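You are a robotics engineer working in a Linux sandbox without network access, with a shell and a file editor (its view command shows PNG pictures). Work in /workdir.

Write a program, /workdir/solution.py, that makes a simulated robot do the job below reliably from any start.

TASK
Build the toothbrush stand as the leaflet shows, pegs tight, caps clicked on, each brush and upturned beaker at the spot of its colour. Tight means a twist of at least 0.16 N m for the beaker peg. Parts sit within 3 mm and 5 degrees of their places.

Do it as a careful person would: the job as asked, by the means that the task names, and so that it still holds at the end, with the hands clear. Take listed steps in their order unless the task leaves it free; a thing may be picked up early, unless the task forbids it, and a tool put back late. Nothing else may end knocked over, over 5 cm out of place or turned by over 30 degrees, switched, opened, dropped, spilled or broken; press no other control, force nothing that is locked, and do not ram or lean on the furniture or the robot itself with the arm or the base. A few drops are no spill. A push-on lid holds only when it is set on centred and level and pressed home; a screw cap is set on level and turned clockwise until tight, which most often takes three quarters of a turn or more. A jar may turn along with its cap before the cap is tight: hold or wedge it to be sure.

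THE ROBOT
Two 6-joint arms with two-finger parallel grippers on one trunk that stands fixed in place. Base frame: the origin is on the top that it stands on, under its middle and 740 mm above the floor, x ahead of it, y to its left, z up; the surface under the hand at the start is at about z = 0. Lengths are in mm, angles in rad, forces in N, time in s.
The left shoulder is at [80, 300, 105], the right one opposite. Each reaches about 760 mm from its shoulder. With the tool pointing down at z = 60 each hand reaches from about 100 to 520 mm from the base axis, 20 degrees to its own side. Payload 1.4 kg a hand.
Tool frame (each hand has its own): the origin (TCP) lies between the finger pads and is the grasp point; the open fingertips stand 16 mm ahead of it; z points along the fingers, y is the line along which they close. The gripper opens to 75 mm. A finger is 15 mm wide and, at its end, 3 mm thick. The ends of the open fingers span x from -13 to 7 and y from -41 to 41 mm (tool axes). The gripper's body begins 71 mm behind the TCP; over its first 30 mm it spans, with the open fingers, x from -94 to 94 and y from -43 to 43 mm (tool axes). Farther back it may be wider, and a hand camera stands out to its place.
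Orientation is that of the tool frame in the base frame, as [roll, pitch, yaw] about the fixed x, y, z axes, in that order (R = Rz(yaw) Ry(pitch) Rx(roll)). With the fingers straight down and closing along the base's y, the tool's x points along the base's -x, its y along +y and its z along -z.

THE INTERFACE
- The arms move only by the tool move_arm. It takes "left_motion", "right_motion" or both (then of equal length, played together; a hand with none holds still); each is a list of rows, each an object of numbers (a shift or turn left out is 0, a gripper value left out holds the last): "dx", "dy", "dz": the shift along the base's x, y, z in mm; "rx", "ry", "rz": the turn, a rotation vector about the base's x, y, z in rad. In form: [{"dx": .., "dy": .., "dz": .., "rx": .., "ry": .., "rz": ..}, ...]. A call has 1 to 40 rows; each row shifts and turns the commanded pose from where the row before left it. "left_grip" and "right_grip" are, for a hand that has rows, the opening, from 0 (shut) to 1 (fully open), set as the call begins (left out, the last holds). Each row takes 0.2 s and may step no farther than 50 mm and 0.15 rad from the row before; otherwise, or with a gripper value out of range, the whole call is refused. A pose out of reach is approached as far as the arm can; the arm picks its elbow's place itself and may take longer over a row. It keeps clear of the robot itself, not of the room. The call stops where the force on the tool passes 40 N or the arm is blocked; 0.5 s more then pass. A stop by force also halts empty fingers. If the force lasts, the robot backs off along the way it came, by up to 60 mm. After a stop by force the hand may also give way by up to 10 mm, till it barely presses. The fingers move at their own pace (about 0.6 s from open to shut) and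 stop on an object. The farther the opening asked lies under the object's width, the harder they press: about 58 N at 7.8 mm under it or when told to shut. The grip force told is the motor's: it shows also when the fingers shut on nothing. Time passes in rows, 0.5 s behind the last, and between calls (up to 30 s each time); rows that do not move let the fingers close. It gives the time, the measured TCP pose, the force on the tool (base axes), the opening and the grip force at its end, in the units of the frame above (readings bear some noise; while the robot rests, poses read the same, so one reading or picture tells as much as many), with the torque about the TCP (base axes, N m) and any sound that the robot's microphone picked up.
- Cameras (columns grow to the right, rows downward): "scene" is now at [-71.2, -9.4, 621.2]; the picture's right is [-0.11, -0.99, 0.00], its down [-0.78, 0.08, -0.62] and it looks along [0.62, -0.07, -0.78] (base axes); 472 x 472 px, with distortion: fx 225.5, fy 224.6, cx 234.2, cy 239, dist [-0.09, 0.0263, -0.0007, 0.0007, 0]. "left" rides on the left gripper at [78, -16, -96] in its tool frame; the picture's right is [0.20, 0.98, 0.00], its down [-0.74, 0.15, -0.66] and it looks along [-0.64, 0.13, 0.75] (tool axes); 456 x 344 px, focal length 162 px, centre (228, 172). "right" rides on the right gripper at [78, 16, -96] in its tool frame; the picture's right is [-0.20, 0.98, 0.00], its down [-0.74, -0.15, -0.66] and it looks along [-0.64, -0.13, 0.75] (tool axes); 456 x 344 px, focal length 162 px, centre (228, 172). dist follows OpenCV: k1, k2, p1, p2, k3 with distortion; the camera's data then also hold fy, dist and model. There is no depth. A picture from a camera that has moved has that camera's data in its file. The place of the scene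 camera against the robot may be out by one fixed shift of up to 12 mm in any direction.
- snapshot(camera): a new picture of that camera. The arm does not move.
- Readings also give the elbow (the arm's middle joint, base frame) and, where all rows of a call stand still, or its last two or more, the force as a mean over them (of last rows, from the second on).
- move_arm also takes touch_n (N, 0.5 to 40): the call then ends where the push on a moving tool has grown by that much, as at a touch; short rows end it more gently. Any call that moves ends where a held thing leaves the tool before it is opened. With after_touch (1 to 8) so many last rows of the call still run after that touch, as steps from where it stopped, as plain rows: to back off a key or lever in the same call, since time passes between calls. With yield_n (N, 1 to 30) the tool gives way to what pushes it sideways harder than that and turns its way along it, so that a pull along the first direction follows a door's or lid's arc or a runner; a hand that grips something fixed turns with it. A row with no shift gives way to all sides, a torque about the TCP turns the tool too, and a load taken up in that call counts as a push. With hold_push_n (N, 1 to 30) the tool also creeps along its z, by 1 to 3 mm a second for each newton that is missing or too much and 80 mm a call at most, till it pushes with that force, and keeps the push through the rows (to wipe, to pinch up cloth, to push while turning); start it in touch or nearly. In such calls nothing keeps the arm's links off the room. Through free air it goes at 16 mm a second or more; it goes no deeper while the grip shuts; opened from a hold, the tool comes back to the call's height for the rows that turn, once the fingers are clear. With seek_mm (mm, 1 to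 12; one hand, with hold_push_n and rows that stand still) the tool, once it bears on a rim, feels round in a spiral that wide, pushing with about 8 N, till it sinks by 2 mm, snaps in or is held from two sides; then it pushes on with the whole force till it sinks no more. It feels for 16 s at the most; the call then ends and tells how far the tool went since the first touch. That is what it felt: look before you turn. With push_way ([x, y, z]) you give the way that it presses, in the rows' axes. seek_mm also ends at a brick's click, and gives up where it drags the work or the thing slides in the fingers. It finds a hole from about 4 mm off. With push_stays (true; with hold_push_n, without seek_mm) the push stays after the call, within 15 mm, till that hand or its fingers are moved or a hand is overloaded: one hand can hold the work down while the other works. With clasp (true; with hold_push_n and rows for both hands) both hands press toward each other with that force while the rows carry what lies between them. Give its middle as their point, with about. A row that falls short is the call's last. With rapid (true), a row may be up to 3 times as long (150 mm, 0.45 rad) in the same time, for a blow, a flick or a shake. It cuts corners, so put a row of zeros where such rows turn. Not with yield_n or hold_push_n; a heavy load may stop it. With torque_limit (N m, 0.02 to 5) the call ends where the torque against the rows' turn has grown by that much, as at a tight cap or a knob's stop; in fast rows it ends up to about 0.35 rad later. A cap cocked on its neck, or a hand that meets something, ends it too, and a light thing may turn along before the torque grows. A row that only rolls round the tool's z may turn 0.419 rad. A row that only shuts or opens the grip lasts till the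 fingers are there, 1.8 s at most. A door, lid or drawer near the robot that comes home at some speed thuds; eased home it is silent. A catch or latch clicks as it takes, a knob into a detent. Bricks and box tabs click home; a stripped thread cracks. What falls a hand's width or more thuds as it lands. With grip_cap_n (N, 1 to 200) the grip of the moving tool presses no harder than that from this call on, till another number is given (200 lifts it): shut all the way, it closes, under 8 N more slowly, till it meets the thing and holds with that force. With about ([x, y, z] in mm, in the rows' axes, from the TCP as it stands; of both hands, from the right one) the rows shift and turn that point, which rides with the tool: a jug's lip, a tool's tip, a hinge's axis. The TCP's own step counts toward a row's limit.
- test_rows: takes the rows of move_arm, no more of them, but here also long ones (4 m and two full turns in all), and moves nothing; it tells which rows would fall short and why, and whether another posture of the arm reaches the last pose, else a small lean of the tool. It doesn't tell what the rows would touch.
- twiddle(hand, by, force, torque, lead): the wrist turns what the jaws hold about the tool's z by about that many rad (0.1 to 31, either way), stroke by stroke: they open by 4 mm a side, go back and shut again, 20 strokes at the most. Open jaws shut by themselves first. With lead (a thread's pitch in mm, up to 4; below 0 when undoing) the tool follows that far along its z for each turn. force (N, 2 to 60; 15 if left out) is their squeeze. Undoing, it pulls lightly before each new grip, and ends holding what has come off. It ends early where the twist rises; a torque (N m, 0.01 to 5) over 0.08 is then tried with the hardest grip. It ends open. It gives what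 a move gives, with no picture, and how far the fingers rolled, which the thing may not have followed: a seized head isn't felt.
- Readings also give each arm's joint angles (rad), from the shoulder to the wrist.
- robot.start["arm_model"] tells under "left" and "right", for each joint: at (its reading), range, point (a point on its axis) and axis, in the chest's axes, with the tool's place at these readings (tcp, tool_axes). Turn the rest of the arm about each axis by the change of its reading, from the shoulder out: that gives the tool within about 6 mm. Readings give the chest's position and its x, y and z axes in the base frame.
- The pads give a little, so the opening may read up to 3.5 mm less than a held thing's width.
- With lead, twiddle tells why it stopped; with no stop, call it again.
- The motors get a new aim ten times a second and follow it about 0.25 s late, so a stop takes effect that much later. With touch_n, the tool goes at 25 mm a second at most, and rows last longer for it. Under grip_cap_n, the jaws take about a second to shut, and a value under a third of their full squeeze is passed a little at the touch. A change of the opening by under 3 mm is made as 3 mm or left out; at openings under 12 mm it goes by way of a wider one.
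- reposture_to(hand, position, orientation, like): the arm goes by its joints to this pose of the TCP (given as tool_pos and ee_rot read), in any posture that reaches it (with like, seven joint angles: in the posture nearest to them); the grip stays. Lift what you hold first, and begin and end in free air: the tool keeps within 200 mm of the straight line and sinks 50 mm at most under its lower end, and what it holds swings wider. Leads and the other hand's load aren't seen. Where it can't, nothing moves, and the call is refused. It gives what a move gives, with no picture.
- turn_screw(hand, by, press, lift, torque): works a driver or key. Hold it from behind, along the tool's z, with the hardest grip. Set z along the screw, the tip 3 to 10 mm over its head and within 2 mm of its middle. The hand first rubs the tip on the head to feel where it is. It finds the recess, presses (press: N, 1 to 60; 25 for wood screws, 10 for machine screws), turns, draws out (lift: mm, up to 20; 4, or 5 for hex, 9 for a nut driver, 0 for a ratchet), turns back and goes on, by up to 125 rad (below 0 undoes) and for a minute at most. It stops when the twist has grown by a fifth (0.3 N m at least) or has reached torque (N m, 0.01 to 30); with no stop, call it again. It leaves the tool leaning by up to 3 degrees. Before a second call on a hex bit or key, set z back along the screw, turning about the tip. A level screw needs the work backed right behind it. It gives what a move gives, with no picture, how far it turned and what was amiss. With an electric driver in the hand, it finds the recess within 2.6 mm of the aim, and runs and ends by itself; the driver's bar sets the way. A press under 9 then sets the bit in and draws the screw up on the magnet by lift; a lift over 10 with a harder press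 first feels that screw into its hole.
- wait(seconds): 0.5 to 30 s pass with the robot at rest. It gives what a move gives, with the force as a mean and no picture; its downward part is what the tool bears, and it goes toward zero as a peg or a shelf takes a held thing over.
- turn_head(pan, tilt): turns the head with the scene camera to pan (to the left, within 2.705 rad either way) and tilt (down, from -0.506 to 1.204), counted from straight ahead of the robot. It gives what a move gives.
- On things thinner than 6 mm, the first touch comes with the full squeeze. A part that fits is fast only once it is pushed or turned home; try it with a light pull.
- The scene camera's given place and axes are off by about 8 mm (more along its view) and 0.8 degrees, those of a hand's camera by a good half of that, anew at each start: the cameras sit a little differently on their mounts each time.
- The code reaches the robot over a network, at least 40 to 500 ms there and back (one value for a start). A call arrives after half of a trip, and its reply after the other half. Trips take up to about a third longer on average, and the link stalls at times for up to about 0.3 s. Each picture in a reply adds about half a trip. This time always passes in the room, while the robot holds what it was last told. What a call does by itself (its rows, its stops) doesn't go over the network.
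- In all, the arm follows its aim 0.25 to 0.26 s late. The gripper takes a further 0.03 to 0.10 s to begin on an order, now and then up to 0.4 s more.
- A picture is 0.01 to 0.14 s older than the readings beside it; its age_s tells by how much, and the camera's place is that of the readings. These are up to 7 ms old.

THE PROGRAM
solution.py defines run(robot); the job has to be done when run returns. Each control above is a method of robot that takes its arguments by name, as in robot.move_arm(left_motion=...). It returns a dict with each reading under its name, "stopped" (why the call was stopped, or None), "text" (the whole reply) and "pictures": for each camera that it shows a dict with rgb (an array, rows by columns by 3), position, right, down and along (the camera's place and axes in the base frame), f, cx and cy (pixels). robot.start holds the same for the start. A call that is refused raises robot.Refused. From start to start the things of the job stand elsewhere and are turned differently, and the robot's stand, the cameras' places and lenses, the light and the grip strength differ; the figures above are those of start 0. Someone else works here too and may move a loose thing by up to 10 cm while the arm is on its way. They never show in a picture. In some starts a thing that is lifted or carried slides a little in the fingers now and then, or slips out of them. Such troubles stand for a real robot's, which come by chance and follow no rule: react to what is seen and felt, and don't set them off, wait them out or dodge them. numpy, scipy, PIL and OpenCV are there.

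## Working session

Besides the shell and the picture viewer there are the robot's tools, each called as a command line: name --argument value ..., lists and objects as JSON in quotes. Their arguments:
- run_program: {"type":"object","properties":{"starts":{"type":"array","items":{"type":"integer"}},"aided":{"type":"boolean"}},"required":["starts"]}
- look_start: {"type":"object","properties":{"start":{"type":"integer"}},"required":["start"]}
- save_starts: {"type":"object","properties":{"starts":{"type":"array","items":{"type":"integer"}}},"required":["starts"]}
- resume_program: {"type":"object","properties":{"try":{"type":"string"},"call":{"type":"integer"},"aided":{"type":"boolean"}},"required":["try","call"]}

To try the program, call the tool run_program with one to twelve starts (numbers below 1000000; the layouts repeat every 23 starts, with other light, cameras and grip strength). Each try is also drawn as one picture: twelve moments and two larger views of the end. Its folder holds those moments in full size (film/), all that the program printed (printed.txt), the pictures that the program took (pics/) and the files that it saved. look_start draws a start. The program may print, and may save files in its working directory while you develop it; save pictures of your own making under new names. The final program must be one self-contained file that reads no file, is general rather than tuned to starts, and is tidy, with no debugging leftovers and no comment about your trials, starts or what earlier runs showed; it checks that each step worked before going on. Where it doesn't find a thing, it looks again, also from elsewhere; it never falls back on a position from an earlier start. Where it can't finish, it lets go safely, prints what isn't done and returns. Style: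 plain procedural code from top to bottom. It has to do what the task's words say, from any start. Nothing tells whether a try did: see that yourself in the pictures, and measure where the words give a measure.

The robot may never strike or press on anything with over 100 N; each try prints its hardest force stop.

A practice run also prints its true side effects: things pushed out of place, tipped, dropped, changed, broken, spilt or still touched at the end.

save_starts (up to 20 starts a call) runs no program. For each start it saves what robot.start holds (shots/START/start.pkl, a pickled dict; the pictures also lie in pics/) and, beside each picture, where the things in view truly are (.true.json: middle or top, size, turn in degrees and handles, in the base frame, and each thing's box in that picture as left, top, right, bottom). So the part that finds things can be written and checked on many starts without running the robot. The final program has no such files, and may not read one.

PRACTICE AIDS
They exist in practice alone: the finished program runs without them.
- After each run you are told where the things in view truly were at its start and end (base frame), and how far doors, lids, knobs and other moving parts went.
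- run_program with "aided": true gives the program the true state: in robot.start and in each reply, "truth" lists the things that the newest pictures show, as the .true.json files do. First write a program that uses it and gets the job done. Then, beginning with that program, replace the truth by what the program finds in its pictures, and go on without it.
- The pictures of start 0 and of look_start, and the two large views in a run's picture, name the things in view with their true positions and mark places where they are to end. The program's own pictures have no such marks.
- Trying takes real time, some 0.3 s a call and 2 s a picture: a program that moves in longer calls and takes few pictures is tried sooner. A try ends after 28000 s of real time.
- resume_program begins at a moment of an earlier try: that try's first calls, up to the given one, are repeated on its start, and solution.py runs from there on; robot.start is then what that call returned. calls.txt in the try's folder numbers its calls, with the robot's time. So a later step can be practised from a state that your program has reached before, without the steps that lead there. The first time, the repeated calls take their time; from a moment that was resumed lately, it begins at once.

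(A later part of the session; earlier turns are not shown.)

```bash
cd /workdir; cat src/k_steps.py
```

```text
# ---------------------------------------------------------------- taking and setting down

def look(arm, *first):
    """Looks with the hand, and before that with the other one if it keeps watch. Tells what the better picture shows."""
    helper = other_arm(arm)
    watched = study(snap(helper.side), first) if helper.watching else [None] * len(first)
    return [other or own for other, own in zip(watched, study(snap(arm.side), first))]


def set_gap(arm, gap, **options):
    send(arm, [arm.aim], gap, **options)


def relax(arm):
    """Aims the joints at where they are, so that the hand presses on nothing."""
    send(arm, [arm.joints + arm.lag.mean(0)])


def approach(move):
    """Brings the open fingers round a thing, looking at it twice on the way."""
    thing, arm = move.thing, move.arm
    planned = thing.pose @ move.grasp
    take_command(arm)
    go(arm, reach(arm, planned @ shift(z=-move.back)), move.opening)
    for back in (move.back, 12):
        if back < move.back:
            slide(arm, thing.pose @ move.grasp @ shift(z=-back))
        loosen(thing, 0.15 * play_of(thing))
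        if look(arm, thing)[0] is False and back == move.back:
            lose(thing, middle_of(thing))
            raise Setback("the %s is not where it was" % thing.name)
        miss = untwist(inv(planned) @ thing.pose @ move.grasp)
        if norm(miss[:3]) > 8 or norm(miss[3:]) > 0.15:
            back_off(arm, move.back - back)
            raise Setback("the %s lies elsewhere than thought" % thing.name)
    goal, lead = thing.pose @ move.grasp, np.zeros(3)
    for attempt in range(4):
        if attempt:
            slide(arm, shift(*lead) @ goal @ shift(z=-12))
        slide(arm, shift(*lead) @ goal, 4)
        miss = untwist(inv(tool_now(arm)) @ goal)
        print("    reach", miss[:3].round(1))  # dev
        if norm(miss[:3] / [2.5, 3.5, 3]) < 1:
            break
        lead += 0.4 * goal[:3, :3] @ np.clip(miss[:3], -6, 6)
    return miss


def seat_in_hand(move):
    """Where the closing fingers have left a thing, in the tool's frame, and the root of its covariance.

    They do not square a round handle. A slight turn seen in one is more likely a flaw of the pictures than true.
    """
    thing, to_tool = move.thing, inv(tool_now(move.arm))
    pose = twist(untwist(to_tool @ thing.pose @ move.grasp) * [1, 0, 1, 0, 1, 0]) @ inv(move.grasp)
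    spin = np.sqrt(world.covariance[thing.slot, thing.slot][5, 5]) * (thing.name in FIXTURES)
    if thing.name == "brush":
        seen = untwist(inv(thing.presumed) @ thing.pose)[5]
        pose = pose @ turn(Z, untwist(inv(pose) @ to_tool @ thing.pose)[5] - seen * np.exp(-(seen / 0.12) ** 2))
        spin /= 2
    return pose, with_spin(adjoint(inv(pose)) * [0.8, 0.4, 0.8, 0.008, 0.008, 0.008], spin)


def pick(move):
    thing, arm = move.thing, move.arm
    thing.missed.append(move.key)
    reached = norm(approach(move)[:3]) < 6
    if reached:
        set_gap(arm, 0, grip_cap_n=thing.kind.squeeze)
    print("    gap", arm.gap, arm.reply[arm.side + "_grasp_force"])  # dev
    if not reached or not -4.5 < arm.gap - move.width < 3:
        set_gap(arm, move.opening)
        back_off(arm, move.back)
        raise Setback("the fingers did not close on the %s" % thing.name)
    move.origin = Bag(goal=thing.pose, joint=thing.joint, support=thing.support)
    if thing.support:
        move.origin.goal = inv(thing.support.pose) @ thing.pose
    thing.haunts = [(end.support, end.goal, end.joint) for end in (move.origin, move) if end.support]
    believe(thing, *seat_in_hand(move))
    arm.held, arm.move, thing.holder, thing.handled = thing, move, arm, True
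    if not thing.engaged:
        slide(arm, shift(z=thing.joint.lift) @ tool_now(arm))
        check_held(arm)


def check_held(arm, slack=0.02):
    thing = arm.held
    loosen(thing, slack * play_of(thing))
    look(arm, thing)
    print("    held", untwist(thing.pose @ arm.move.grasp).round(3), arm.gap)  # dev


def hand_over(arm):
    """Counts the held thing as resting where it is now; if that is at its goal, then upright and at the goal's height."""
    move, thing, joint = arm.move, arm.held, arm.move.joint
    pose, goal = tool_now(arm) @ thing.pose, goal_of(move)
    if np.abs(misses(arm)).max() < 5:
        pose = pose_of(goal[:3, :3], np.r_[middle_of(thing, pose)[:2] - middle_of(thing, goal)[:2], 0] + goal[:3, 3])
        root = doubt_of(pose, 1 + joint.play[0], 0.3 if joint.deep else 0.7, 0.008 + joint.play[1], 0.02 + joint.play[2], thing.points.mean(0))
    else:
        root = doubt_of(pose, 4, 4, 0.05, 0.05)
    arm.held = thing.holder = None
    believe(thing, pose, root, move.support)
    thing.joint, thing.stops = joint, move.stops


def let_go(arm):
    relax(arm)
    if arm.held:
        hand_over(arm)
    set_gap(arm, arm.move.opening)
    back_off(arm, arm.move.back)


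# ---------------------------------------------------------------- fitting things into their places

def goal_of(move):
    return move.support.pose @ move.goal if move.support else move.goal


def tool_for(arm, height):
    """The tool's pose that has the held thing at a height over its goal."""
    return shift(z=height) @ goal_of(arm.move) @ inv(arm.held.pose)


def misses(arm):
    """Where the held thing's ends are, counted from where the goal has them."""
    ends = arm.move.joint.ends
    return carry(tool_now(arm) @ arm.held.pose, ends) - carry(goal_of(arm.move), ends)


def height(arm):
    return misses(arm)[:, 2].max()


def bring(arm, lift):
    """Carries the held thing to a height over its goal, which may have been moved meanwhile."""
    for _ in range(4):
        go(arm, reach(arm, tool_for(arm, lift)))
        check_held(arm)
        if norm((true_frames(arm, reach(arm, tool_for(arm, lift)))[6] - tool_now(arm))[:3, 3]) < 12:
            return
    raise Setback("could not bring the %s over its place" % arm.held.name)


def keep_watch(arm):
    """Posts the other hand where its camera sees from the side how the held thing goes in, if there is such a place."""
    helper, goal, lift = other_arm(arm), goal_of(arm.move), arm.move.joint.lift
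    tools = np.array([tool_for(arm, height) for height in (lift, lift / 2, 0)] + [tool_for(arm, 0) @ shift(z=-arm.move.back)])
    stations = joints_for(arm, tools, 0.3)
    points = carry(goal, [(0, 0, z) for z in np.linspace(0, lift + 50, 9)])
    options = np.concatenate([lookouts(helper, points[2:-2], distance) for distance in (230, 290)])
    for station in stations[~np.isnan(stations[:, 0])]:
        options = options[clearance(helper, options, FULL_GAP, beside=station) > 20] if len(options) else options

    def worth(joints):
        ray = points[4] - (true_frames(helper, joints)[6] @ helper.mount.pose)[:3, 3]
        seen = in_view(helper, joints, points, stations[0]).mean() + in_view(helper, joints, points[:5], stations[2]).mean()
        return seen * (0.5 + abs(unit(ray) @ tools[0, :3, Y])) / (300 + norm(ray))

    for joints in sorted(options[:150], key=worth, reverse=True)[:4]:
        try:
            drive(helper, joints)
        except NoWay:
            continue
        helper.watching = True
        print("    watch %d options, worth %.2f" % (len(options), 500 * worth(joints)), (true_frames(helper, joints)[6] @ helper.mount.pose)[:3, 3].round())  # dev
        return


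def draw_out(arm, rim):
    if misses(arm)[:, 2].min() < rim - 2:
        press(arm, shift(z=rim + 4) @ goal_of(arm.move), [0, 0, 0], 4)
    slide(arm, tool_for(arm, rim + 7), 4, free=False)


def tip_in(arm, rim):
    """The dish dips a corner into the recess, slides to the end wall, lowers its long edge and slides to the side wall."""
    goal, (length, width, _) = goal_of(arm.move), arm.held.points.max(0)
    for end, side in RANDOM.permutation([(-1, -1), (-1, 1), (1, -1), (1, 1)]):
        corner = shift(length * end, width * side)
        poses = [goal @ shift(-back * end, -aside * side, rim - 3) @ corner @ turn(Y, end * pitch) @ turn(X, -side * 0.12) @ inv(corner)
                 for back, aside, pitch in ((6, 4, 0.05), (0, 4, 0.05), (0, 4, 0), (0, 0, 0))]
        if not np.isnan(joints_for(arm, np.array(poses) @ inv(arm.held.pose), lean=0)).any():
            break
    slide(arm, shift(z=8) @ poses[0] @ inv(arm.held.pose))
    slide(arm, poses[0] @ inv(arm.held.pose), 2, free=False)
    state(arm, "entry %d %d" % (end, side))  # dev
    for pose, force in zip(poses[1:] + [goal], [(1.2, 0, -1.5), (0.9, 0, -2), (0, 1.6, -2), (0, 0.6, -3)]):
        press(arm, pose, goal[:3, :3] @ (np.array(force) * [end, side, 1]))
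        state(arm, "tip")  # dev


def pass_rim(arm, rim):
    """Tries an opening, along a widening spiral, until the held thing goes in.

    Where it lands on something firm, the landing shows how far the arm strays. The pins sway and show nothing.
    """
    move, joint, lead, phase = arm.move, arm.move.joint, np.zeros(3), RANDOM.uniform(0, 2 * PI)
    long, firm = len(joint.ends) > 1, joint is not JOINTS["bridge"] and joint is not JOINTS["cap"]
    depth = 6 if joint.deep else 3.5
    for attempt in range(8 if joint is JOINTS["dish"] else 16):
        if attempt:
            draw_out(arm, rim)
        else:
            slide(arm, tool_for(arm, rim + 6))
        if long or attempt % 2 == 0:
            check_held(arm)
        stray = carry(turn(Z, phase + 2.4 * attempt), [joint.spiral * (1 + move.retries / 2) * np.sqrt(attempt), 0, 0])
        if joint is JOINTS["dish"]:
            tip_in(arm, rim)
        else:
            swoop(arm, shift(*lead + stray) @ tool_for(arm, rim), goal_of(move)[:3, 3] + [0, 0, rim], depth + 2 * joint.deep)
        if long and height(arm) < rim - 0.5:
            check_held(arm, 0.25)
        state(arm, "peck")  # dev
        lead -= 0.6 * firm * np.clip(misses(arm).mean(0) - stray, -3, 3) * [1, 1, 0]
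        if rim - depth - 0.5 < height(arm) < (rim - 1.5 if joint is JOINTS["bridge"] else np.inf):
            press(arm, shift(*stray) @ shift(z=rim - depth - 2.5) @ goal_of(move), [0, 0, -1])
            if long and height(arm) < rim - 2:
                check_held(arm, 0.1)
            state(arm, "rub")  # dev
        if height(arm) < rim - depth:
            return
    draw_out(arm, rim)
    raise Setback("the %s does not go in" % arm.held.name)


def set_down(arm):
    slide(arm, tool_for(arm, 8))
    slide(arm, tool_for(arm, -1.5), 2.5, free=False)
    state(arm, "down")  # dev


def centre(arm):
    """Lands a loosely fitting thing, and lands it anew until it is in the middle of its play."""
    def miss():
        return (carry(tool_now(arm) @ arm.held.pose, pivot) - carry(goal_of(arm.move), pivot * [0, 0, 1])) * [1, 1, 0]

    pivot = np.array(arm.move.joint.pivot, float)
    lead = -goal_of(arm.move)[:3, :2] @ pivot[:2]
    slide(arm, tool_for(arm, 7))
    check_held(arm)
    if norm(miss()) > 8:
        raise Setback("the %s is not in its place" % arm.held.name)
    for _ in range(8):
        swoop(arm, shift(*lead) @ tool_for(arm, 0), carry(goal_of(arm.move), pivot), 2)
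        lead -= 0.25 * np.clip(miss(), -3, 3)
        state(arm, "centre %s" % miss().round(1))  # dev
        check_held(arm)
        lead -= 0.2 * np.clip(miss(), -3, 3)
        state(arm, "      seen %s" % miss().round(1))  # dev
        if norm(miss()) < 1 and height(arm) < 3 or norm(miss()) > 8:
            break


def push_home(arm):
    for force in (2, 4, 7):
        press(arm, goal_of(arm.move), [0, 0, -force])
        state(arm, "home")  # dev
        if height(arm) < 1.5:
            break


def click_on(arm):
    for force in (7, 14, 19, 24, 29, 35, 42):
        if not arm.clicked:
            press(arm, goal_of(arm.move), [0, 0, -force], 4)
            state(arm, "click")  # dev
    press(arm, goal_of(arm.move), [0, 0, -2], 3)
    print("clicked", arm.clicked, height(arm).round(1))  # dev
    if not (arm.clicked or arm.held.engaged):
        raise Setback("the cap does not click on")


def round_peg(arm, angles):
    """The postures that have the hand on the peg, turned clockwise by some angles."""
    return joints_for(arm, goal_of(arm.move) @ turn(Z, -angles) @ shift(z=1) @ arm.move.grasp, 0.02, 0.05)


def turn_peg(arm, angles, force):
    """Turns the peg while pressing on it, which keeps the foot from turning along. Gives the twist."""
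    rub(arm, round_peg(arm, angles), goal_of(arm.move)[:3, 3], force)
    print("    turn %.2f twist %.2f gap %.1f" % (angles[-1], arm.reply[arm.side + "_wrist_torque"][Z], arm.gap), ((tool_now(arm) @ inv(arm.move.grasp) @ shift(z=88))[:3, 3] - carry(goal_of(arm.move), [0, 0, 88])).round(1), np.round(arm.reply[arm.side + "_force"]), "t=%.0f" % world.robot.time)  # dev
    return arm.reply[arm.side + "_wrist_torque"][Z]


def stroke_of(arm):
    """The angles through which the hand has room to turn round the peg."""
    angles = np.arange(-30, 31) * 0.135
    path = round_peg(arm, angles)
    free = ~np.isnan(path[:, 0])
    free[free] = clearance(arm, path[free], arm.move.opening, ignoring=arm.move.thing) > 0
    runs = label(free)[0]
    angles = angles[free & (runs == runs[np.argmin(np.abs(angles) + 10 * ~free)])]
    if len(angles) < 7:
        raise Setback("no room to turn the peg")
    return angles


def grip_peg(arm, squeeze):
    set_gap(arm, 0, grip_cap_n=squeeze)
    if arm.gap < arm.move.width - 6:
        raise Setback("the fingers did not close on the peg")


def tighten(arm, start):
    """Turns on in small steps with the hardest grip. True once the peg bears well over the twist that is asked."""
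    grip_peg(arm, 200)
    return any(turn_peg(arm, np.array([angle]), 13) > 3.5 * TIGHT for angle in start + 0.045 * np.arange(1, 14))


def screw_on(arm):
    """Runs the peg down stroke by stroke, in a grip that slips when it seats, and then tightens it."""
    move, angles = arm.move, stroke_of(arm)
    stroke, turned, snug, twists = angles[angles > 0], 0, False, []
    while turned < 2 * THREAD:
        if snug or turned > 1.1 * THREAD:
            if tighten(arm, angles[0]):
                return
            stroke, turned = stroke[5:], turned + 0.6
        grip_peg(arm, 15)
        for part in np.array_split(stroke, 1 + len(stroke) // 16) if len(stroke) else []:
            twists.append(turn_peg(arm, part, 5))
            turned += 0.135 * len(part)
            snug = twists[-1] > min(np.median(twists) + 0.09, 2 * TIGHT) or arm.gap < move.width - 4
            if snug:
                break
        send(arm, [arm.joints + arm.lag.mean(0)] * 2, move.opening)
        path = round_peg(arm, angles)
        glide(arm, path[:1 + travel(path, arm.joints).argmin()][::-1])
        if turned < 8:
            look(arm)
            glide(arm, round_peg(arm, angles[:1]))
        stroke = angles[1:]
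    raise Setback("the peg does not get tight")


def deliver(arm):
    thing, joint = arm.held, arm.move.joint
    arm.clicked = False
    if not thing.engaged:
        bring(arm, joint.lift)
    if joint.deep:
        keep_watch(arm)
    for rim in [] if thing.engaged else joint.rims:
        pass_rim(arm, rim)
    if joint is JOINTS["cap"]:
        click_on(arm)
    elif joint is JOINTS["peg"]:
        if thing.engaged:
            arm.move.goal = arm.move.origin.goal
        press(arm, goal_of(arm.move), [0, 0, -3])
        hand_over(arm)
        thing.engaged = True
        try:
            screw_on(arm)
        except Setback:
            let_go(arm)
            raise
    elif joint.play[0] < 0.8:
        push_home(arm)
    elif arm.move.place is None:
        set_down(arm)
    else:
        centre(arm)
    let_go(arm)


# ---------------------------------------------------------------- the job

def sits(thing, sideways, yaw=PI):
    """Whether a thing, as last seen, sits upright at its place on the foot, to within some mm and rad."""
    rest = named("foot")[0].pose @ thing.place
    miss, lean = middle_of(thing) - middle_of(thing, rest), norm(thing.pose[:3, Z] - rest[:3, Z])
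    turned = abs(untwist(inv(rest) @ thing.pose)[5]) if thing.kind.symmetry == 1 else 0
    if yaw < PI: print("placed", thing.name, thing.paint, miss.round(1), "%.3f yaw %.2f" % (lean, untwist(inv(rest) @ thing.pose)[5]), thing.sighting and "q %.2f" % thing.sighting.quality, "t=%.0f" % world.robot.time)  # dev
    return norm(miss[:2]) < sideways and abs(miss[Z]) < 4.5 and lean < 0.085 and turned < yaw


def check_placed(thing):
    """Opens a place again if a second look bears out that the thing sits badly. A loose part may need only setting right.

    A brush is kept near enough by its holes but is free to turn; a beaker has more play on its peg than is allowed.
    """
    limits = {"brush": (4, 0.11), "beaker": (1.7, 1)}.get(thing.name if thing.tries < 4 else None, (4.5, 1))
    if sits(thing, *limits):
        return
    loosen(thing, 0.3 * play_of(thing))
    seen = look_closely(thing)
    if seen and sits(thing, *limits):
        return
    thing.engaged = seen and thing.joint.deep and sits(thing, 6)
    if thing.engaged and not plan(thing, thing.place, 0):
        return print("The %s %s sits off centre, out of the hands' reach." % (thing.paint, thing.name))
    thing.place = None
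    raise Setback("the %s does not sit right" % thing.name)


def see_again(arm, thing):
    """Whether a thing just let go shows where it should be. A beaker is always viewed from elsewhere too."""
    seen = look(arm, thing)[0]
    if not seen or thing.name == "beaker":
        return look_closely(thing) or seen
    return seen


def finish(move):
    """Takes the held thing to its goal and looks whether it sits there, unless its click or its twist has shown that."""
    thing, arm, joint = move.thing, move.arm, move.joint
    deliver(arm)
    if joint is JOINTS["cap"] or joint is JOINTS["peg"]:
        thing.place, thing.engaged = move.place, True
    elif not see_again(arm, thing):
        lose(thing, middle_of(thing))
        raise Setback("the %s is not where it was set down" % thing.name)
    elif move.place is not None:
        thing.place, thing.engaged, thing.tries = move.place, True, thing.tries + 1
        check_placed(thing)
    if move.place is not None and joint.play[0] < 0.8:
        believe(thing, goal_of(move), doubt_of(goal_of(move), joint.play[0], 0.2, *joint.play[1:]), move.support)
    if move.place is not None or move.goal is not move.origin.goal:
        thing.missed = []
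    park(other_arm(arm))


def carry_on(arm):
    """After a setback with a thing in the hand: tries once more, then puts it back, and at last just lets go."""
    move = arm.move
    move.retries += 1
    if move.retries > 3 or arm.held.engaged:
        return let_go(arm)
    if move.retries > 1:
        move.thing.failed += [move.end_key] * (move.place is not None)
        move.goal, move.joint, move.support = move.origin.goal, move.origin.joint, move.origin.support
        move.place, move.stops = None, []
    finish(move)


def open_tasks():
    """The things that could go to the open places of the first step that has any."""
    for step in world.steps:
        tasks = [(thing, place) for name, paint, place in step if not any(thing.place is place for thing in named(name))
                 for thing in named(name) if thing.place is None and paint in (None, thing.paint)]
        if tasks:
            return tasks
    return []


def inspect():
    """Looks the stand over from both sides. The places of loose parts that have shifted are open again."""
    parts = named("beaker") + named("brush")
    for thing in parts:
        loosen(thing, doubt_of(thing.pose, 1, 0, 0.015, 0.05, thing.points.mean(0)))
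    for arm in world.arms:
        calibrate(arm, 1)
    for thing in parts:
        check_placed(thing)


def advance():
    """Makes the next move of the job. False when none is left."""
    study(snap("scene"))
    for arm in world.arms:
        if arm.held:
            carry_on(arm)
            return True
    explore()
    if not open_tasks():
        inspect()
    if not open_tasks():
        return False
    move = choose(open_tasks())
    print("move", move.thing.name, move.thing.paint, move.arm.side, "tilt %.0f cost %.1f" % (np.degrees(move.tilt), move.cost), goal_of(move)[:3, 3].round(), "t=%.0f" % world.robot.time)  # dev
    pick(move)
    finish(move)
    foot = named("foot")[0]
    loosen(foot, doubt_of(foot.pose, 0.2, 0, 0, 0.001))
    return True


def build():
    setbacks = 0
    while setbacks < PATIENCE:
        checkpoint()  # dev
        try:
            if not advance():
                return
        except (Setback, world.robot.Refused) as setback:
            print("Setback:", setback)
            setbacks += 1
    raise Setback("too many setbacks")


def withdraw():
    """Sets down what is still held and takes both hands away from the stand."""
    for arm in 3 * world.arms:
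        try:
            if arm.held:
                arm.move.retries = max(arm.move.retries, 1)
                carry_on(arm)
            park(arm)
        except (Setback, world.robot.Refused) as setback:
            print("Setback:", setback)


def places():
    """The steps of the leaflet: each a list of a kind of thing, its paint if that matters, and its place on the foot."""
    brushes, beakers = linear_sum_assignment(-world.spots[:4, :4])[1], linear_sum_assignment(-world.spots[4:, 4:])[1] + 4
    return [[("dish", None, shift(z=14.5))], [("post", None, shift(x, 0, 7.5)) for x in (-SOCKET_X, SOCKET_X)],
            [("bridge", None, shift(z=100.8))], [("cap", None, shift(x, 0, 112.8)) for x in (-SOCKET_X, SOCKET_X)],
            [("peg", None, shift(x, 0, FOOT_TOP)) for x in (-STUD_X, STUD_X)],
            [("beaker", paint, shift(SPOTS[k, 0], 0, 32.6)) for paint, k in zip(SPOT_PAINTS[4:], beakers)],
            [("brush", paint, shift(SPOTS[k, 0], 0, BRUSH_Z)) for paint, k in zip(SPOT_PAINTS, brushes)]]
```

```bash
cd /workdir; cat src/h_move.py src/g_plan.py
```

```text
# ---------------------------------------------------------------- moving

class Setback(Exception):
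    """A step did not go as it should."""


class NoWay(Setback):
    """A posture cannot be reached; nothing has moved."""


def pose_in(reply, side):
    return pose_of(Rotation.from_euler("xyz", reply[side + "_ee_rot"]).as_matrix(), np.array(reply[side + "_tool_pos"]))


def note_joints(arm, reading):
    """The motors' readings run ahead of the links by the backlash, on the side that they pull to."""
    joints = reading - BACKLASH * np.clip(2 * (arm.aim - reading) / FRICTION, -1, 1)
    let_wander(arm, norm(joints - arm.joints))
    arm.joints = joints


def fell_short(reply):
    return bool(reply["stopped"]) or "out of reach" in reply["text"]


def note(arm, reply):
    arm.reply, arm.gap = reply, reply[arm.side + "_finger_gap"]
    tool = pose_in(reply, arm.side)
    if fell_short(reply):
        arm.command = tool
    arm.aim = solve(arm.shoulder, arm.command)
    note_joints(arm, solve(arm.shoulder, tool))
    arm.clicked |= "snap" in reply["text"] or "click" in reply["text"]
    for cap in named("cap") if "pop" in reply["text"] else []:
        cap.place = None


def check_grip(arm):
    """Notices when a held thing has left the fingers."""
    thing = arm.held
    if thing and arm.reply["stopped"]:
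        note(arm, world.robot.wait(seconds=1))
    if thing and arm.gap < arm.move.width - 6:
        arm.held = thing.holder = None
        lose(thing, tool_now(arm)[:3, 3])
        raise Setback("the %s slipped out of the fingers" % thing.name)


def take_command(arm):
    """Commands the arm outright to stay where it is, so that the pose that the rows start from is known again."""
    command = chain(arm.shoulder, np.clip(arm.joints + arm.lag.mean(0), LOWEST, HIGHEST))[6]
    try:
        reply = world.robot.reposture_to(hand=arm.side, position=command[:3, 3].tolist(), like=arm.reply[arm.side + "_joint angles"],
                                         orientation=Rotation.from_matrix(command[:3, :3]).as_euler("xyz").tolist())
        arm.command = command
    except world.robot.Refused:
        print("    reposture refused")  # dev
        reply = world.robot.wait(seconds=0.5)
    note(arm, reply)


def send(arm, aims, gap=None, **options):
    """Commands joint angles, one row each unless it is too long. True if the call ran to its end."""
    rows, last = [], arm.command
    for pose in chain(arm.shoulder, np.clip(aims, LOWEST - 0.058, HIGHEST + 0.058))[6]:
        way, turning = pose[:3, 3] - last[:3, 3], untwist(pose @ inv(last))[3:]
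        count = 1 + int(max(norm(way) / 49, norm(turning) / 0.148))
        step = np.r_[(way / count).round(1), (turning / count).round(4)]
        for _ in range(count):
            last = pose_of(twist(step)[:3, :3] @ last[:3, :3], last[:3, 3] + step[:3])
            rows.append((dict(zip(("dx", "dy", "dz", "rx", "ry", "rz"), step.tolist())), last))
    if gap is not None:
        options[arm.side + "_grip"] = float(np.clip(gap / FULL_GAP, 0, 1))
    for first in range(0, len(rows), 40):
        options[arm.side + "_motion"] = [row for row, _ in rows[first:first + 40]]
        arm.command = rows[first:first + 40][-1][1]
        reply = world.robot.move_arm(**options)
        note(arm, reply)
        if "out of reach" in reply["text"]:
            take_command(arm)
        check_grip(arm)
        if fell_short(reply):
            return False
    return True


def glide(arm, path, gap=None, free=True, **options):
    """Follows joint angles, each joint aimed ahead by what friction holds it back. In free air that lag is learnt."""
    start, aims, aim, anchor = arm.joints, [], arm.aim, arm.joints
    ways = np.zeros(6)
    for joints in path:
        moving = np.abs(joints - anchor) * LEVERS > np.where(np.sign(joints - anchor) == ways, 0, 0.6)
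        ways = np.where(moving, np.sign(joints - anchor), ways)
        anchor = np.where(moving, joints, anchor)
        aim = np.where(moving, joints + np.where(ways > 0, arm.lag[1], arm.lag[0]), aim)
        aims.append(aim)
    done = send(arm, aims + aims[-1:] * 2, gap, **options)
    if done and free:
        for side, way in enumerate((-1, 1)):
            slid = (ways == way) & (way * (arm.joints - start) > 0.004)
            lag = way * np.clip(way * (arm.aim - arm.joints), 0, 3 * FRICTION)
            arm.lag[side] += 0.4 * slid * (lag - arm.lag[side])
    print("      glide", ((arm.joints - path[-1]) * 1e3).round(1), ((arm.aim - arm.joints) * 1e3).round(1), ways, ((path[-1] - start) * 1e3).round(), weights(arm.joints).round(1), file=GLIDES)  # dev
    return done


def drive(arm, goal, gap=None):
    """Takes the arm round all known things to a posture."""
    way = route(arm, goal, arm.gap if gap is None else gap)
    if way is None:
        raise NoWay("no clear way for the %s arm" % arm.side)
    arm.parked = False
    legs = [a + (b - a) * np.sin(np.linspace(0, PI / 2, 4 + int(travel(a, b) / 45))[1:, None]) ** 2 for a, b in zip(way, way[1:])]
    if not glide(arm, np.concatenate(legs), gap):
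        raise Setback("the %s arm was stopped on its way" % arm.side)


def park(arm):
    if not arm.parked:
        drive(arm, arm.rest)
        arm.parked, arm.watching = True, False


def go(arm, goal, gap=None):
    """Drives to a posture once the other arm has made way."""
    if arm.watching:
        park(arm)
    park(other_arm(arm))
    drive(arm, goal, gap)


def reach(arm, tool):
    joints = joints_for(arm, tool)
    if np.isnan(joints).any():
        raise NoWay("out of the %s arm's reach" % arm.side)
    return joints


def between(start, goal, shares):
    """Poses on the straight way from one pose to another."""
    steps = np.array(shares)[:, None] * np.r_[goal[:3, 3] - start[:3, 3], untwist(goal @ inv(start))[3:]]
    return pose_of(twist(steps)[:, :3, :3] @ start[:3, :3], start[:3, 3] + steps[:, :3])


def slide(arm, goal, pace=6.0, gap=None, **options):
    """Moves the tool in a straight line, by about pace mm a row."""
    way = untwist(inv(tool_now(arm)) @ goal)
    count = 1 + int(max(norm(way[:3]), 150 * norm(way[3:])) / pace)
    return glide(arm, reach(arm, between(tool_now(arm), goal, np.arange(1, count + 1) / count)), gap, **options)


def back_off(arm, distance):
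    """Draws the tool back along itself, as far as the arm reaches."""
    path = joints_for(arm, tool_now(arm) @ shift(z=-np.linspace(0, distance, 2 + int(distance / 6))[1:]), 0.058, 0.4)
    if not np.isnan(path).all():
        glide(arm, path[~np.isnan(path[:, 0])])


def levers(arm, joints, point):
    """How a point that rides on the tool moves with each joint."""
    frames = true_frames(arm, joints)
    return np.array([np.cross(frames[k][:3, AXES[k]], point - frames[k][:3, 3]) for k in range(6)])


def swoop(arm, tool, point, beyond):
    """Comes down through a pose of the tool from just above it, with care for one point.

    Creeping joints stick and jump, so four of them get there first, all from one side, and only two do the descent.
    """
    joints, up = reach(arm, tool), np.zeros(6)
    up[2:4] = np.linalg.lstsq(levers(arm, joints, point)[2:4].T, [0, 0, 1], rcond=0.12)[0]
    aside = -0.01 * (up == 0)
    path = [joints + share * aside + height * up for share, height in ((1, 7), (1, 7), (0.5, 6))]
    glide(arm, path + [joints + height * up for height in np.linspace(5, -beyond, int(3 + beyond / 2))], free=False)


def rub(arm, path, point, force):
    """Follows joint angles while bearing down with a force at a point."""
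    glide(arm, [joints + levers(arm, joints, point) @ [0, 0, -force] / STIFFNESS for joints in path], free=False)


def press(arm, pose, force, rows=6):
    """Aims so that the held thing, once at a pose, bears there with a force. A tremor keeps the joints from sticking."""
    joints = reach(arm, pose @ inv(arm.held.pose))
    aim = joints + arm.lag.mean(0) + levers(arm, joints, pose[:3, 3]) @ force / STIFFNESS
    size = (arm.lag[1] - arm.lag[0]) / 2 + [1, 0.5, 0.5, 2, 2, 1] / LEVERS
    waves = np.sin(RANDOM.uniform(0, 2 * PI, 6) + np.arange(rows)[:, None] * RANDOM.uniform(1.3, 2.2, 6))
    send(arm, np.r_[aim + size * waves, [aim]])


# ---------------------------------------------------------------- keeping clear

LEVERS = np.array([400, 400, 350, 230, 170, 110])
SIGHT = 40.0
PADDING = {"pedestal": 20, "mast": 5}
NOTHING = np.zeros((0, 4))


def other_arm(arm):
    return next(other for other in world.arms if other is not arm)


def distances(points, thing):
    """How far points are at least from a thing."""
    local = (points - thing.pose[:3, 3]) @ thing.pose[:3, :3]
    return np.min([(local @ solid.normals.T - solid.offsets).max(1) for solid in thing.solids if solid.role != "mark"], 0)


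def obstacles():
    """The things that stand about, and the room over a fixture whose parts have not all been seen yet."""
    things = [thing for thing in world.things + world.fixed if thing.pose is not None and not thing.holder]
    for name, (holder, holes, depth) in FIXTURES.items():
        fixture = named(holder)[0]
        if fixture.pose is not None and any(thing.pose is None and not thing.handled for thing in named(name)):
            height = depth + KINDS[name].points[:, 2].max()
            things.append(Bag(name="room", pose=fixture.pose, solids=[box(0, 0, 0, height, 2 * holes[-1] + 30, 40)]))
    return things


def load_of(arm):
    """Small balls along the edges of the held thing."""
    return np.pad(carry(arm.held.pose, arm.held.points), ((0, 0), (0, 1)), constant_values=2) if arm.held else NOTHING


def clearance(arm, joints, gap, load=NOTHING, ignoring=None, beside=None):
    """The least distance of the arm and its load from everything else, up to SIGHT.

    Large parts count as padded, and the wrist has to stay ahead of the shoulder's axis. The fingers may graze the table
    to take a thin thing. The other arm is taken to be at rest, unless its joints are given as beside.
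    """
    joints, other = np.asarray(joints), other_arm(arm)
    centres, radii = robot_balls(arm, joints, np.r_[hand_balls(arm, gap), load])
    radii[:len(LINK_BALLS + HAND_BALLS + CAMERA_BALLS)] += 4
    points, sizes = centres.reshape(-1, 3), np.tile(radii, len(joints))
    beyond_wrist = np.tile(np.arange(len(radii)) >= len(LINK_BALLS), len(joints))
    floor = 130 * any(thing.pose is None for thing in world.things) - 3 * bool(ignoring and ignoring.name in FIXTURES)
    room = np.minimum(points[:, 2] - sizes - floor * beyond_wrist, SIGHT)
    for thing in obstacles():
        if thing is ignoring:
            continue
        corners = carry(thing.pose, np.concatenate([solid.corners for solid in thing.solids]))
        near = np.flatnonzero(points[:, 2] - sizes < corners[:, 2].max() + SIGHT)
        for axis in (X, Y):
            near = near[np.abs(points[near, axis] - (corners[:, axis].max() + corners[:, axis].min()) / 2)
                        < np.ptp(corners[:, axis]) / 2 + sizes[near] + SIGHT]
        if thing is arm.pedestal:
            near = near[beyond_wrist[near]]
        padding = PADDING.get(thing.name, 0) * (sizes[near] > 10)
        room[near] = np.minimum(room[near], distances(points[near], thing) - sizes[near] - padding)
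    far_centres, far_radii = robot_balls(other, other.rest if beside is None else beside,
                                         np.r_[hand_balls(other, FULL_GAP), load_of(other)])
    near = np.flatnonzero(((points > far_centres.min(0) - 150) & (points < far_centres.max(0) + 150)).all(1))
    if len(near):
        room[near] = np.minimum(room[near], (cdist(points[near], far_centres) - far_radii).min(1) - sizes[near] - 10)
    room, hand = room.reshape(len(joints), -1), slice(len(LINK_BALLS), None)
    for k in range(5):
        room[:, hand] = np.minimum(room[:, hand], norm(centres[:, hand] - centres[:, k:k + 1], axis=2) - radii[hand] - radii[k])
    outreach = np.sin(np.cumsum(joints[:, 1:4], 1) - [0, CRANK, 0]) @ [UPPER_ARM, FOREARM, WRIST]
    return np.minimum(room.min(1), outreach - 30)


def travel(one, other):
    return norm((one - other) * LEVERS, axis=-1)


def route(arm, goal, gap):
    """Joint waypoints from where the arm is to the goal, or None: the shortest clear way through random postures."""
    ends, load, beside = np.array([arm.joints, goal]), load_of(arm), other_arm(arm).joints
    at_ends = clearance(arm, ends, gap, load, beside=beside)

    def clear(joints):
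        needed = np.minimum(margin, (at_ends - 1.5 + 0.2 * np.maximum(travel(joints[:, None], ends) - 10, 0)).min(1))
        return clearance(arm, joints, gap, load, beside=beside) >= needed

    def passable(one, other):
        return clear(np.linspace(one, other, 5 + int(travel(one, other) / 14))).all()

    for count, spread, margin in ((0, 0, 20), (200, 0.3, 20), (500, 0.6, 20), (700, 0.6, 12), (900, 1.0, 12), (900, 0.6, 7)):
        nodes = ends[0] + np.clip(RANDOM.uniform(-0.3, 1.3, (count, 1)), 0, 1) * (ends[1] - ends[0])
        strays = RANDOM.normal(size=(count, 6)) * [0.7, 0.7, 0.7, 1, 1, 1.5] - [0, 0.5, 0.3, 0, 0, 0]
        nodes = np.clip(nodes + RANDOM.uniform(0.1, 1, (count, 1)) * spread * strays, LOWEST, HIGHEST)
        nodes = np.r_[ends, nodes[clear(nodes)]] if count else ends
        costs, checked = travel(nodes[:, None], nodes) ** 2 + 1000, set()
        for _ in range(80):
            before = dijkstra(costs, indices=1, return_predecessors=True)[1]
            if before[0] < 0:
                break
            way = [0]
            while way[-1] != 1:
                way.append(before[way[-1]])
            blocked = [(a, b) for a, b in set(zip(way, way[1:])) - checked if not passable(nodes[a], nodes[b])]
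            checked.update(zip(way, way[1:]))
            for a, b in blocked:
                costs[a, b] = costs[b, a] = 0
            if not blocked:
                kept = [0]
                while kept[-1] < len(way) - 1:
                    kept.append(next(k for k in range(len(way) - 1, 0, -1)
                                     if k == kept[-1] + 1 or passable(nodes[way[kept[-1]]], nodes[way[k]])))
                return nodes[way][kept]
    return None
```

```bash
cd /workdir; cat src/c_arm.py; tail -40 runs/036_start124/log.txt | cut -c1-220; echo ------; tail -50 runs/036_start130/log.txt | cut -c1-220
```

```text
# ---------------------------------------------------------------- the arms

UPPER_ARM, FOREARM, CRANK, WRIST = 264.1, 252.3, 0.2407, 72.9
LINKS = [shift(), shift(x=20), shift(z=UPPER_ARM), shift(-FOREARM * np.sin(CRANK), 0, FOREARM * np.cos(CRANK)),
         shift(z=WRIST), shift()]
AXES = [Z, Y, Y, Y, X, Z]
FLANGE_TO_TCP = shift(44, 0, 167.7)
LOWEST = np.array([-2.93, -1.45, 0.35, -1.47, -1.35, -1.98])
HIGHEST = np.array([2.93, 1.95, 2.9, 1.475, 1.35, 1.98])
LEEWAY, OUTWARD_SWING = 0.03, 2.5
FRICTION = np.array([0.008, 0.017, 0.013, 0.010, 0.011, 0.012])
STIFFNESS = np.array([80, 80, 80, 10, 10, 10]) * 1000.0
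BACKLASH = np.array([0.0026, 0.0008, 0.0004, 0.001, 0.002, 0.0028])
WANDER = np.array([0.001, 0.001, 0.0012, 0.002, 0.002, 0.002])
FULL_GAP = 75.0

# Balls (x, y, z, radius) that cover the robot: per link in its frame, the hand in the tool's, a finger from its pad.
LINK_BALLS = [(1, 0, 0, z, 41) for z in (40, 85, 130, 175)] + [(1, 0, 0, 215, 50)] \
    + [(2, x, y, z, 46) for x, z in ((0, 0), (-55, 25)) for y in (-22, 22)] \
    + [(2, -60, 0, z, 39) for z in (75, 115, 155, 195)] \
    + [(3, 0, 0, 0, 44), (3, -35, 0, 30, 38), (3, -52, 0, 73, 40)]
HAND_BALLS = [(-44, 0, z, 35) for z in (-168, -140, -115)] + [(x, y, -88, 25) for x in (-68, -20) for y in (-18, 18)] \
    + [(x, y, -76, 14) for x in (-82, -44, -4) for y in (-32, 32)]
CAMERA_BALLS = [(86, 17, -104, 21), (58, 12, -110, 13), (32, 8, -113, 13), (6, 4, -116, 13)]
FINGER_BALLS = [(2, 1.5, 13, 3), (3, 2, 7, 4), (-4, 2, 7, 4), (2, 2.5, -1, 5), (-10, 2.5, -1, 5)] \
    + [(x, y, -12, 6.5) for x, y in ((1, 1.5), (-10, 0), (-21, -2))] + [(x, y, -26, 9) for x, y in ((-1, 3), (-18, -1), (-33, -4))] \
    + [(x, y, -42, 12) for x, y in ((-3, 7), (-28, -1), (-50, -6))] \
    + [(x, y, -59, 14) for x, y in ((-3, 13), (-30, 6), (-58, 0), (-85, -6))]
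# Cuts through a finger: z, its camera side, its back edge, its thickness.
FINGER_CUTS = [(12.1, 6.2, -4.8, 2.65), (0, 6.9, -16, 4.5), (-15, 7.4, -25.9, 6.7), (-35, 8.5, -39.4, 13.7), (-58, 9, -90, 30)]


def chain(base, joints):
    """The frames of the six links and of the tool."""
    frames, pose = [], base
    for k in range(6):
        pose = pose @ LINKS[k] @ turn(AXES[k], joints[..., k])
        frames.append(pose)
    return frames + [pose @ FLANGE_TO_TCP]


def solve(base, tool):
    """The joint angles for tool poses, NaN where they are out of reach."""
    flange = inv(base) @ tool @ inv(FLANGE_TO_TCP)
    x, y, z = np.moveaxis(flange[..., :3, 3], -1, 0)
    swing = np.arctan2(y, x)
    hand = turn(Z, -swing) @ flange
    pitch = (np.arctan2(hand[..., 0, 2], hand[..., 2, 2]) + 1) % (2 * PI) - 1
    out, up = np.hypot(x, y) - 20 - WRIST * np.sin(pitch), z - WRIST * np.cos(pitch)
    cosine = (out ** 2 + up ** 2 - UPPER_ARM ** 2 - FOREARM ** 2) / (2 * UPPER_ARM * FOREARM)
    bend = np.arccos(np.where(np.abs(cosine) <= 1, cosine, np.nan))
    shoulder = np.arctan2(out, up) - np.arctan2(FOREARM * np.sin(bend), UPPER_ARM + FOREARM * cosine)
    return np.stack([swing, shoulder, bend + CRANK, pitch - shoulder - bend - CRANK,
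                     -np.arcsin(np.clip(hand[..., 1, 2], -1, 1)), np.arctan2(hand[..., 1, 0], hand[..., 1, 1])], -1)


def weights(joints):
    """The torque of gravity on each joint, in N m."""
    pitch = joints[..., 1:4].sum(-1)
    wrist = (0.79 + 0.47 * np.cos(joints[..., 4])) * np.sin(pitch)
    elbow = wrist + 4.8 * np.sin(joints[..., 1] + joints[..., 2] - CRANK)
    side = 0.47 * np.sin(joints[..., 4]) * np.cos(pitch)
    return np.stack([0 * side, elbow + 7.8 * np.sin(joints[..., 1]), elbow, wrist, side, 0 * side], -1)


def joint_errors(arm, joints):
    offset, sag, wander = arm.errors.reshape(3, 6)
    return offset + sag * weights(joints) + wander


def true_frames(arm, joints):
    return chain(arm.base.pose, joints + joint_errors(arm, joints))


def tool_now(arm):
    return true_frames(arm, arm.joints)[6]


def joints_for(arm, tool, leeway=LEEWAY, lean=0.2):
    """What the joints read when the tool truly has these poses; NaN beyond their limits.

    Where the wrist cannot bend down far enough, the tool leans outward, by up to lean.
    """
    def readings(tool):
        joints = solve(arm.base.pose, tool)
        return joints - joint_errors(arm, joints - arm.errors[:6])

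    joints, leant, rate = readings(tool), 0, 1.5
    outward = turn(Z, np.nan_to_num(joints[..., 0]))
    for _ in range(3):
        bend = np.nan_to_num(joints[..., 3])
        step = np.clip(leant + (bend - HIGHEST[3] - leeway + 0.005) / rate, 0, lean) - leant
        if not step.any():
            break
        leant = leant + step
        joints = readings(pose_of((outward @ turn(Y, -leant) @ inv(outward) @ tool)[..., :3, :3], tool[..., :3, 3]))
        rate = np.clip((bend - np.nan_to_num(joints[..., 3])) / (step + 1e-9), 0.4, 5)
    within = (joints > LOWEST - leeway) & (joints < HIGHEST + leeway) & (arm.sign * joints[..., :1] > -OUTWARD_SWING)
    return np.where(within.all(-1, keepdims=True), joints, np.nan)


def hand_balls(arm, gap):
    finger = np.array(FINGER_BALLS) + [0, gap / 2, 0, 0]
    return np.r_[HAND_BALLS, np.array(CAMERA_BALLS) * [1, arm.sign, 1, 1], finger, finger * [1, -1, 1, 1]]


def robot_balls(arm, joints, on_tool):
    """Centres and radii of the balls on the links, followed by those on the tool."""
    frames, links = true_frames(arm, joints), np.array(LINK_BALLS, float)
    centres = [carry(frames[k], links[links[:, 0] == k, 1:4]) for k in (1, 2, 3)] + [carry(frames[6], on_tool[:, :3])]
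    return np.concatenate(centres, -2), np.r_[links[:, 4], on_tool[:, 3]]


def hand_solids(gap):
    solids = [box(-42, 0, -101, -58, 104, 130, "blind"), cone(-44, 0, -170, -101, 62, 62, "blind")]
    for side in (-1, 1):
        cuts = [[(front, side * gap / 2, z), (front, side * (gap / 2 + thickness), z), (back, side * gap / 2, z)]
                for z, front, back, thickness in FINGER_CUTS]
        solids += [loft(cuts[k], cuts[k + 1], "smooth" if k < 3 else "blind") for k in range(4)]
    return solids
Setback: out of the right arm's reach
== checkpoint 740 t=1517 cpu=273
#741  look scene foot10/0 leaf10/1 rack9/0 brid7/0 hold10/0 brus!2/0 brus!5/0 brus6/0 brus6/1 beak9/0 beak9/0 cap10/0
move brush dark right tilt 52 cost 30.7 [175. 164.  18.] t=1517
Setback: out of the right arm's reach
== checkpoint 742 t=1519 cpu=274
#743  look scene foot9/0 leaf10/1 rack9/0 brid7/0 hold10/0 brus!5/0 brus6/0 brus!5/0 brus6/0 beak9/0 beak9/0 cap10/0
move brush dark right tilt 52 cost 33.7 [175. 164.  18.] t=1519
Setback: out of the right arm's reach
== checkpoint 744 t=1522 cpu=276
#745  look scene foot10/0 leaf10/1 rack9/0 brid7/0 hold10/0 brus!4/0 brus6/0 brus7/0 brus7/0 beak9/0 beak9/0 cap10/0
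move brush dark right tilt 52 cost 36.7 [175. 164.  18.] t=1522
Setback: out of the right arm's reach
== checkpoint 746 t=1525 cpu=278
#747  look scene foot10/0 leaf10/1 rack9/0 brid7/0 hold10/0 brus!3/0 brus!5/0 brus!5/0 brus8/0 beak10/0 beak9/0 cap10/0
move brush dark right tilt 52 cost 39.7 [175. 164.  18.] t=1525
Setback: out of the right arm's reach
== checkpoint 748 t=1528 cpu=280
#749  look scene foot10/0 leaf10/1 rack9/0 brid7/0 hold10/0 brus!4/0 brus6/0 brus7/0 brus6/0 beak9/0 beak9/0 cap10/0
move brush dark right tilt 52 cost 42.8 [175. 164.  18.] t=1528
Setback: out of the right arm's reach
== checkpoint 750 t=1531 cpu=282
#751  look scene foot9/0 leaf10/1 rack9/0 brid7/0 hold10/0 brus!2/0 brus!5/0 brus7/0 brus7/0 beak9/0 beak9/0 cap10/0
move brush dark right tilt 52 cost 45.8 [175. 164.  18.] t=1531
Setback: out of the right arm's reach
== checkpoint 752 t=1534 cpu=284
#753  look scene foot9/0 leaf10/1 rack9/0 brid7/0 hold10/0 brus!5/0 brus6/0 brus6/0 brus6/0 beak8/0 beak9/0 cap10/0
move brush dark right tilt 52 cost 48.7 [175. 164.  18.] t=1534
Setback: out of the right arm's reach
== checkpoint 754 t=1538 cpu=286
#755  look scene foot9/0 leaf10/1 rack9/0 brid7/0 hold10/0 brus!3/0 brus6/0 brus7/0 brus6/0 beak10/0 beak9/0 cap10/0
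move brush dark right tilt 52 cost 51.7 [175. 164.  18.] t=1538
Setback: out of the right arm's reach
== checkpoint 756 t=1540 cpu=288
#757  look scene foot9/0 leaf10/1 rack9/0 brid7/0 hold10/0 brus!2/0 brus6/0 brus6/0 brus6/0 beak10/0 beak9/0 cap10/0
move brush dark right tilt 52 cost 54.7 [175. 164.  18.] t=1540
Setback: out of the right arm's reach
== checkpoint 758 t=1543 cpu=290
ABORT
END t=1543 cpu=290
------
#488  look right foot9/0 rack6/0 brid6/0 brus8/0 brus9/1 brus9/0 beak8/1 cap6/0
    held [-1.802 -0.34  -2.737 -0.007  0.001 -0.003] 49.2
          seen [ 0.9  0.  -0. ] [ 1.1  0.6 -1.   0.7 -4.3  2. ] [1. 0. 3.] t=1180
#492  look right foot10/1 rack!4/0 brid9/0 brus9/0 brus8/1 brus8/0 beak8/2 cap7/0
#494    shifted brush [-2.38  2.29 10.24 -0.01 -0.01 -0.13]
  look right foot!5/2 rack6/0 brid9/1 post9/0 post10/0 brus!4/1 brus9/1 brus6/0 dish9/1 beak9/0 beak8/1 cap10/2
placed beaker orange [ 1.5  0.2 -0.2] 0.002 yaw 1.84 q 0.84 t=1190
== checkpoint 494 t=1190 cpu=207
#495  look scene foot9/0 leaf9/1 rack8/1 brid8/0 hold10/0 brus7/0 brus6/0 brus6/0 beak8/0 beak9/1 cap9/0 cap10/0
move brush dark right tilt 38 cost 30.1 [182. 158.  18.] t=1190
Setback: out of the right arm's reach
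== checkpoint 496 t=1208 cpu=223
#497  look scene foot9/0 leaf10/1 rack8/1 brid9/0 hold10/0 brus7/0 brus!5/0 brus6/0 beak8/0 beak9/1 cap9/0 cap10/0
move brush dark right tilt 38 cost 32.3 [182. 158.  18.] t=1208
Setback: out of the right arm's reach
== checkpoint 498 t=1224 cpu=238
#499  look scene foot10/0 leaf10/1 rack8/1 brid9/0 hold10/0 brus7/0 brus!5/0 brus6/0 beak8/0 beak9/1 cap9/0 cap10/0
move brush dark right tilt 38 cost 33.1 [182. 158.  18.] t=1224
Setback: out of the right arm's reach
== checkpoint 500 t=1238 cpu=251
#501  look scene foot9/0 leaf10/1 rack8/0 brid8/0 hold10/0 brus8/0 brus6/0 brus6/0 beak8/0 beak9/1 cap9/0 cap10/0
move brush dark right tilt 38 cost 35.2 [182. 158.  18.] t=1238
Setback: out of the right arm's reach
== checkpoint 502 t=1256 cpu=267
#503  look scene foot9/0 leaf9/1 rack8/1 brid9/0 hold10/0 brus7/0 brus6/0 brus6/0 beak8/0 beak9/1 cap9/0 cap10/0
move brush dark right tilt 38 cost 36.1 [182. 158.  18.] t=1256
Setback: out of the right arm's reach
== checkpoint 504 t=1274 cpu=285
#505  look scene foot10/0 leaf9/1 rack8/1 brid9/0 hold10/0 brus!6/0 brus6/0 brus6/0 beak8/0 beak9/1 cap9/0 cap10/0
move brush dark right tilt 38 cost 38.2 [182. 158.  18.] t=1274
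Setback: out of the right arm's reach
== checkpoint 506 t=1292 cpu=301
#507  look scene foot9/0 leaf9/1 rack8/1 brid9/0 hold10/0 brus7/0 brus6/0 brus6/0 beak8/0 beak9/1 cap9/0 cap10/0
move brush dark right tilt 38 cost 39.2 [182. 158.  18.] t=1292
Setback: out of the right arm's reach
== checkpoint 508 t=1309 cpu=317
#509  look scene foot9/0 leaf9/1 rack8/1 brid9/0 hold10/0 brus7/0 brus6/0 brus6/0 beak8/0 beak9/1 cap9/0 cap10/0
move brush dark right tilt 38 cost 41.2 [182. 158.  18.] t=1309
Setback: out of the right arm's reach
== checkpoint 510 t=1327 cpu=333
#511  look scene foot9/0 leaf9/1 rack8/0 brid9/0 hold10/0 brus7/0 brus6/0 brus6/0 beak8/0 beak9/1 cap9/0 cap10/0
move brush dark right tilt 38 cost 42.2 [182. 158.  18.] t=1327
Setback: out of the right arm's reach
== checkpoint 512 t=1344 cpu=349
#513  look scene foot9/0 leaf9/1 rack8/0 brid9/0 hold10/0 brus7/0 brus6/0 brus6/0 beak8/0 beak9/1 cap9/0 cap10/0
move brush dark right tilt 38 cost 44.1 [182. 158.  18.] t=1344
Setback: out of the right arm's reach
== checkpoint 514 t=1361 cpu=365
ABORT
END t=1361 cpu=365
```

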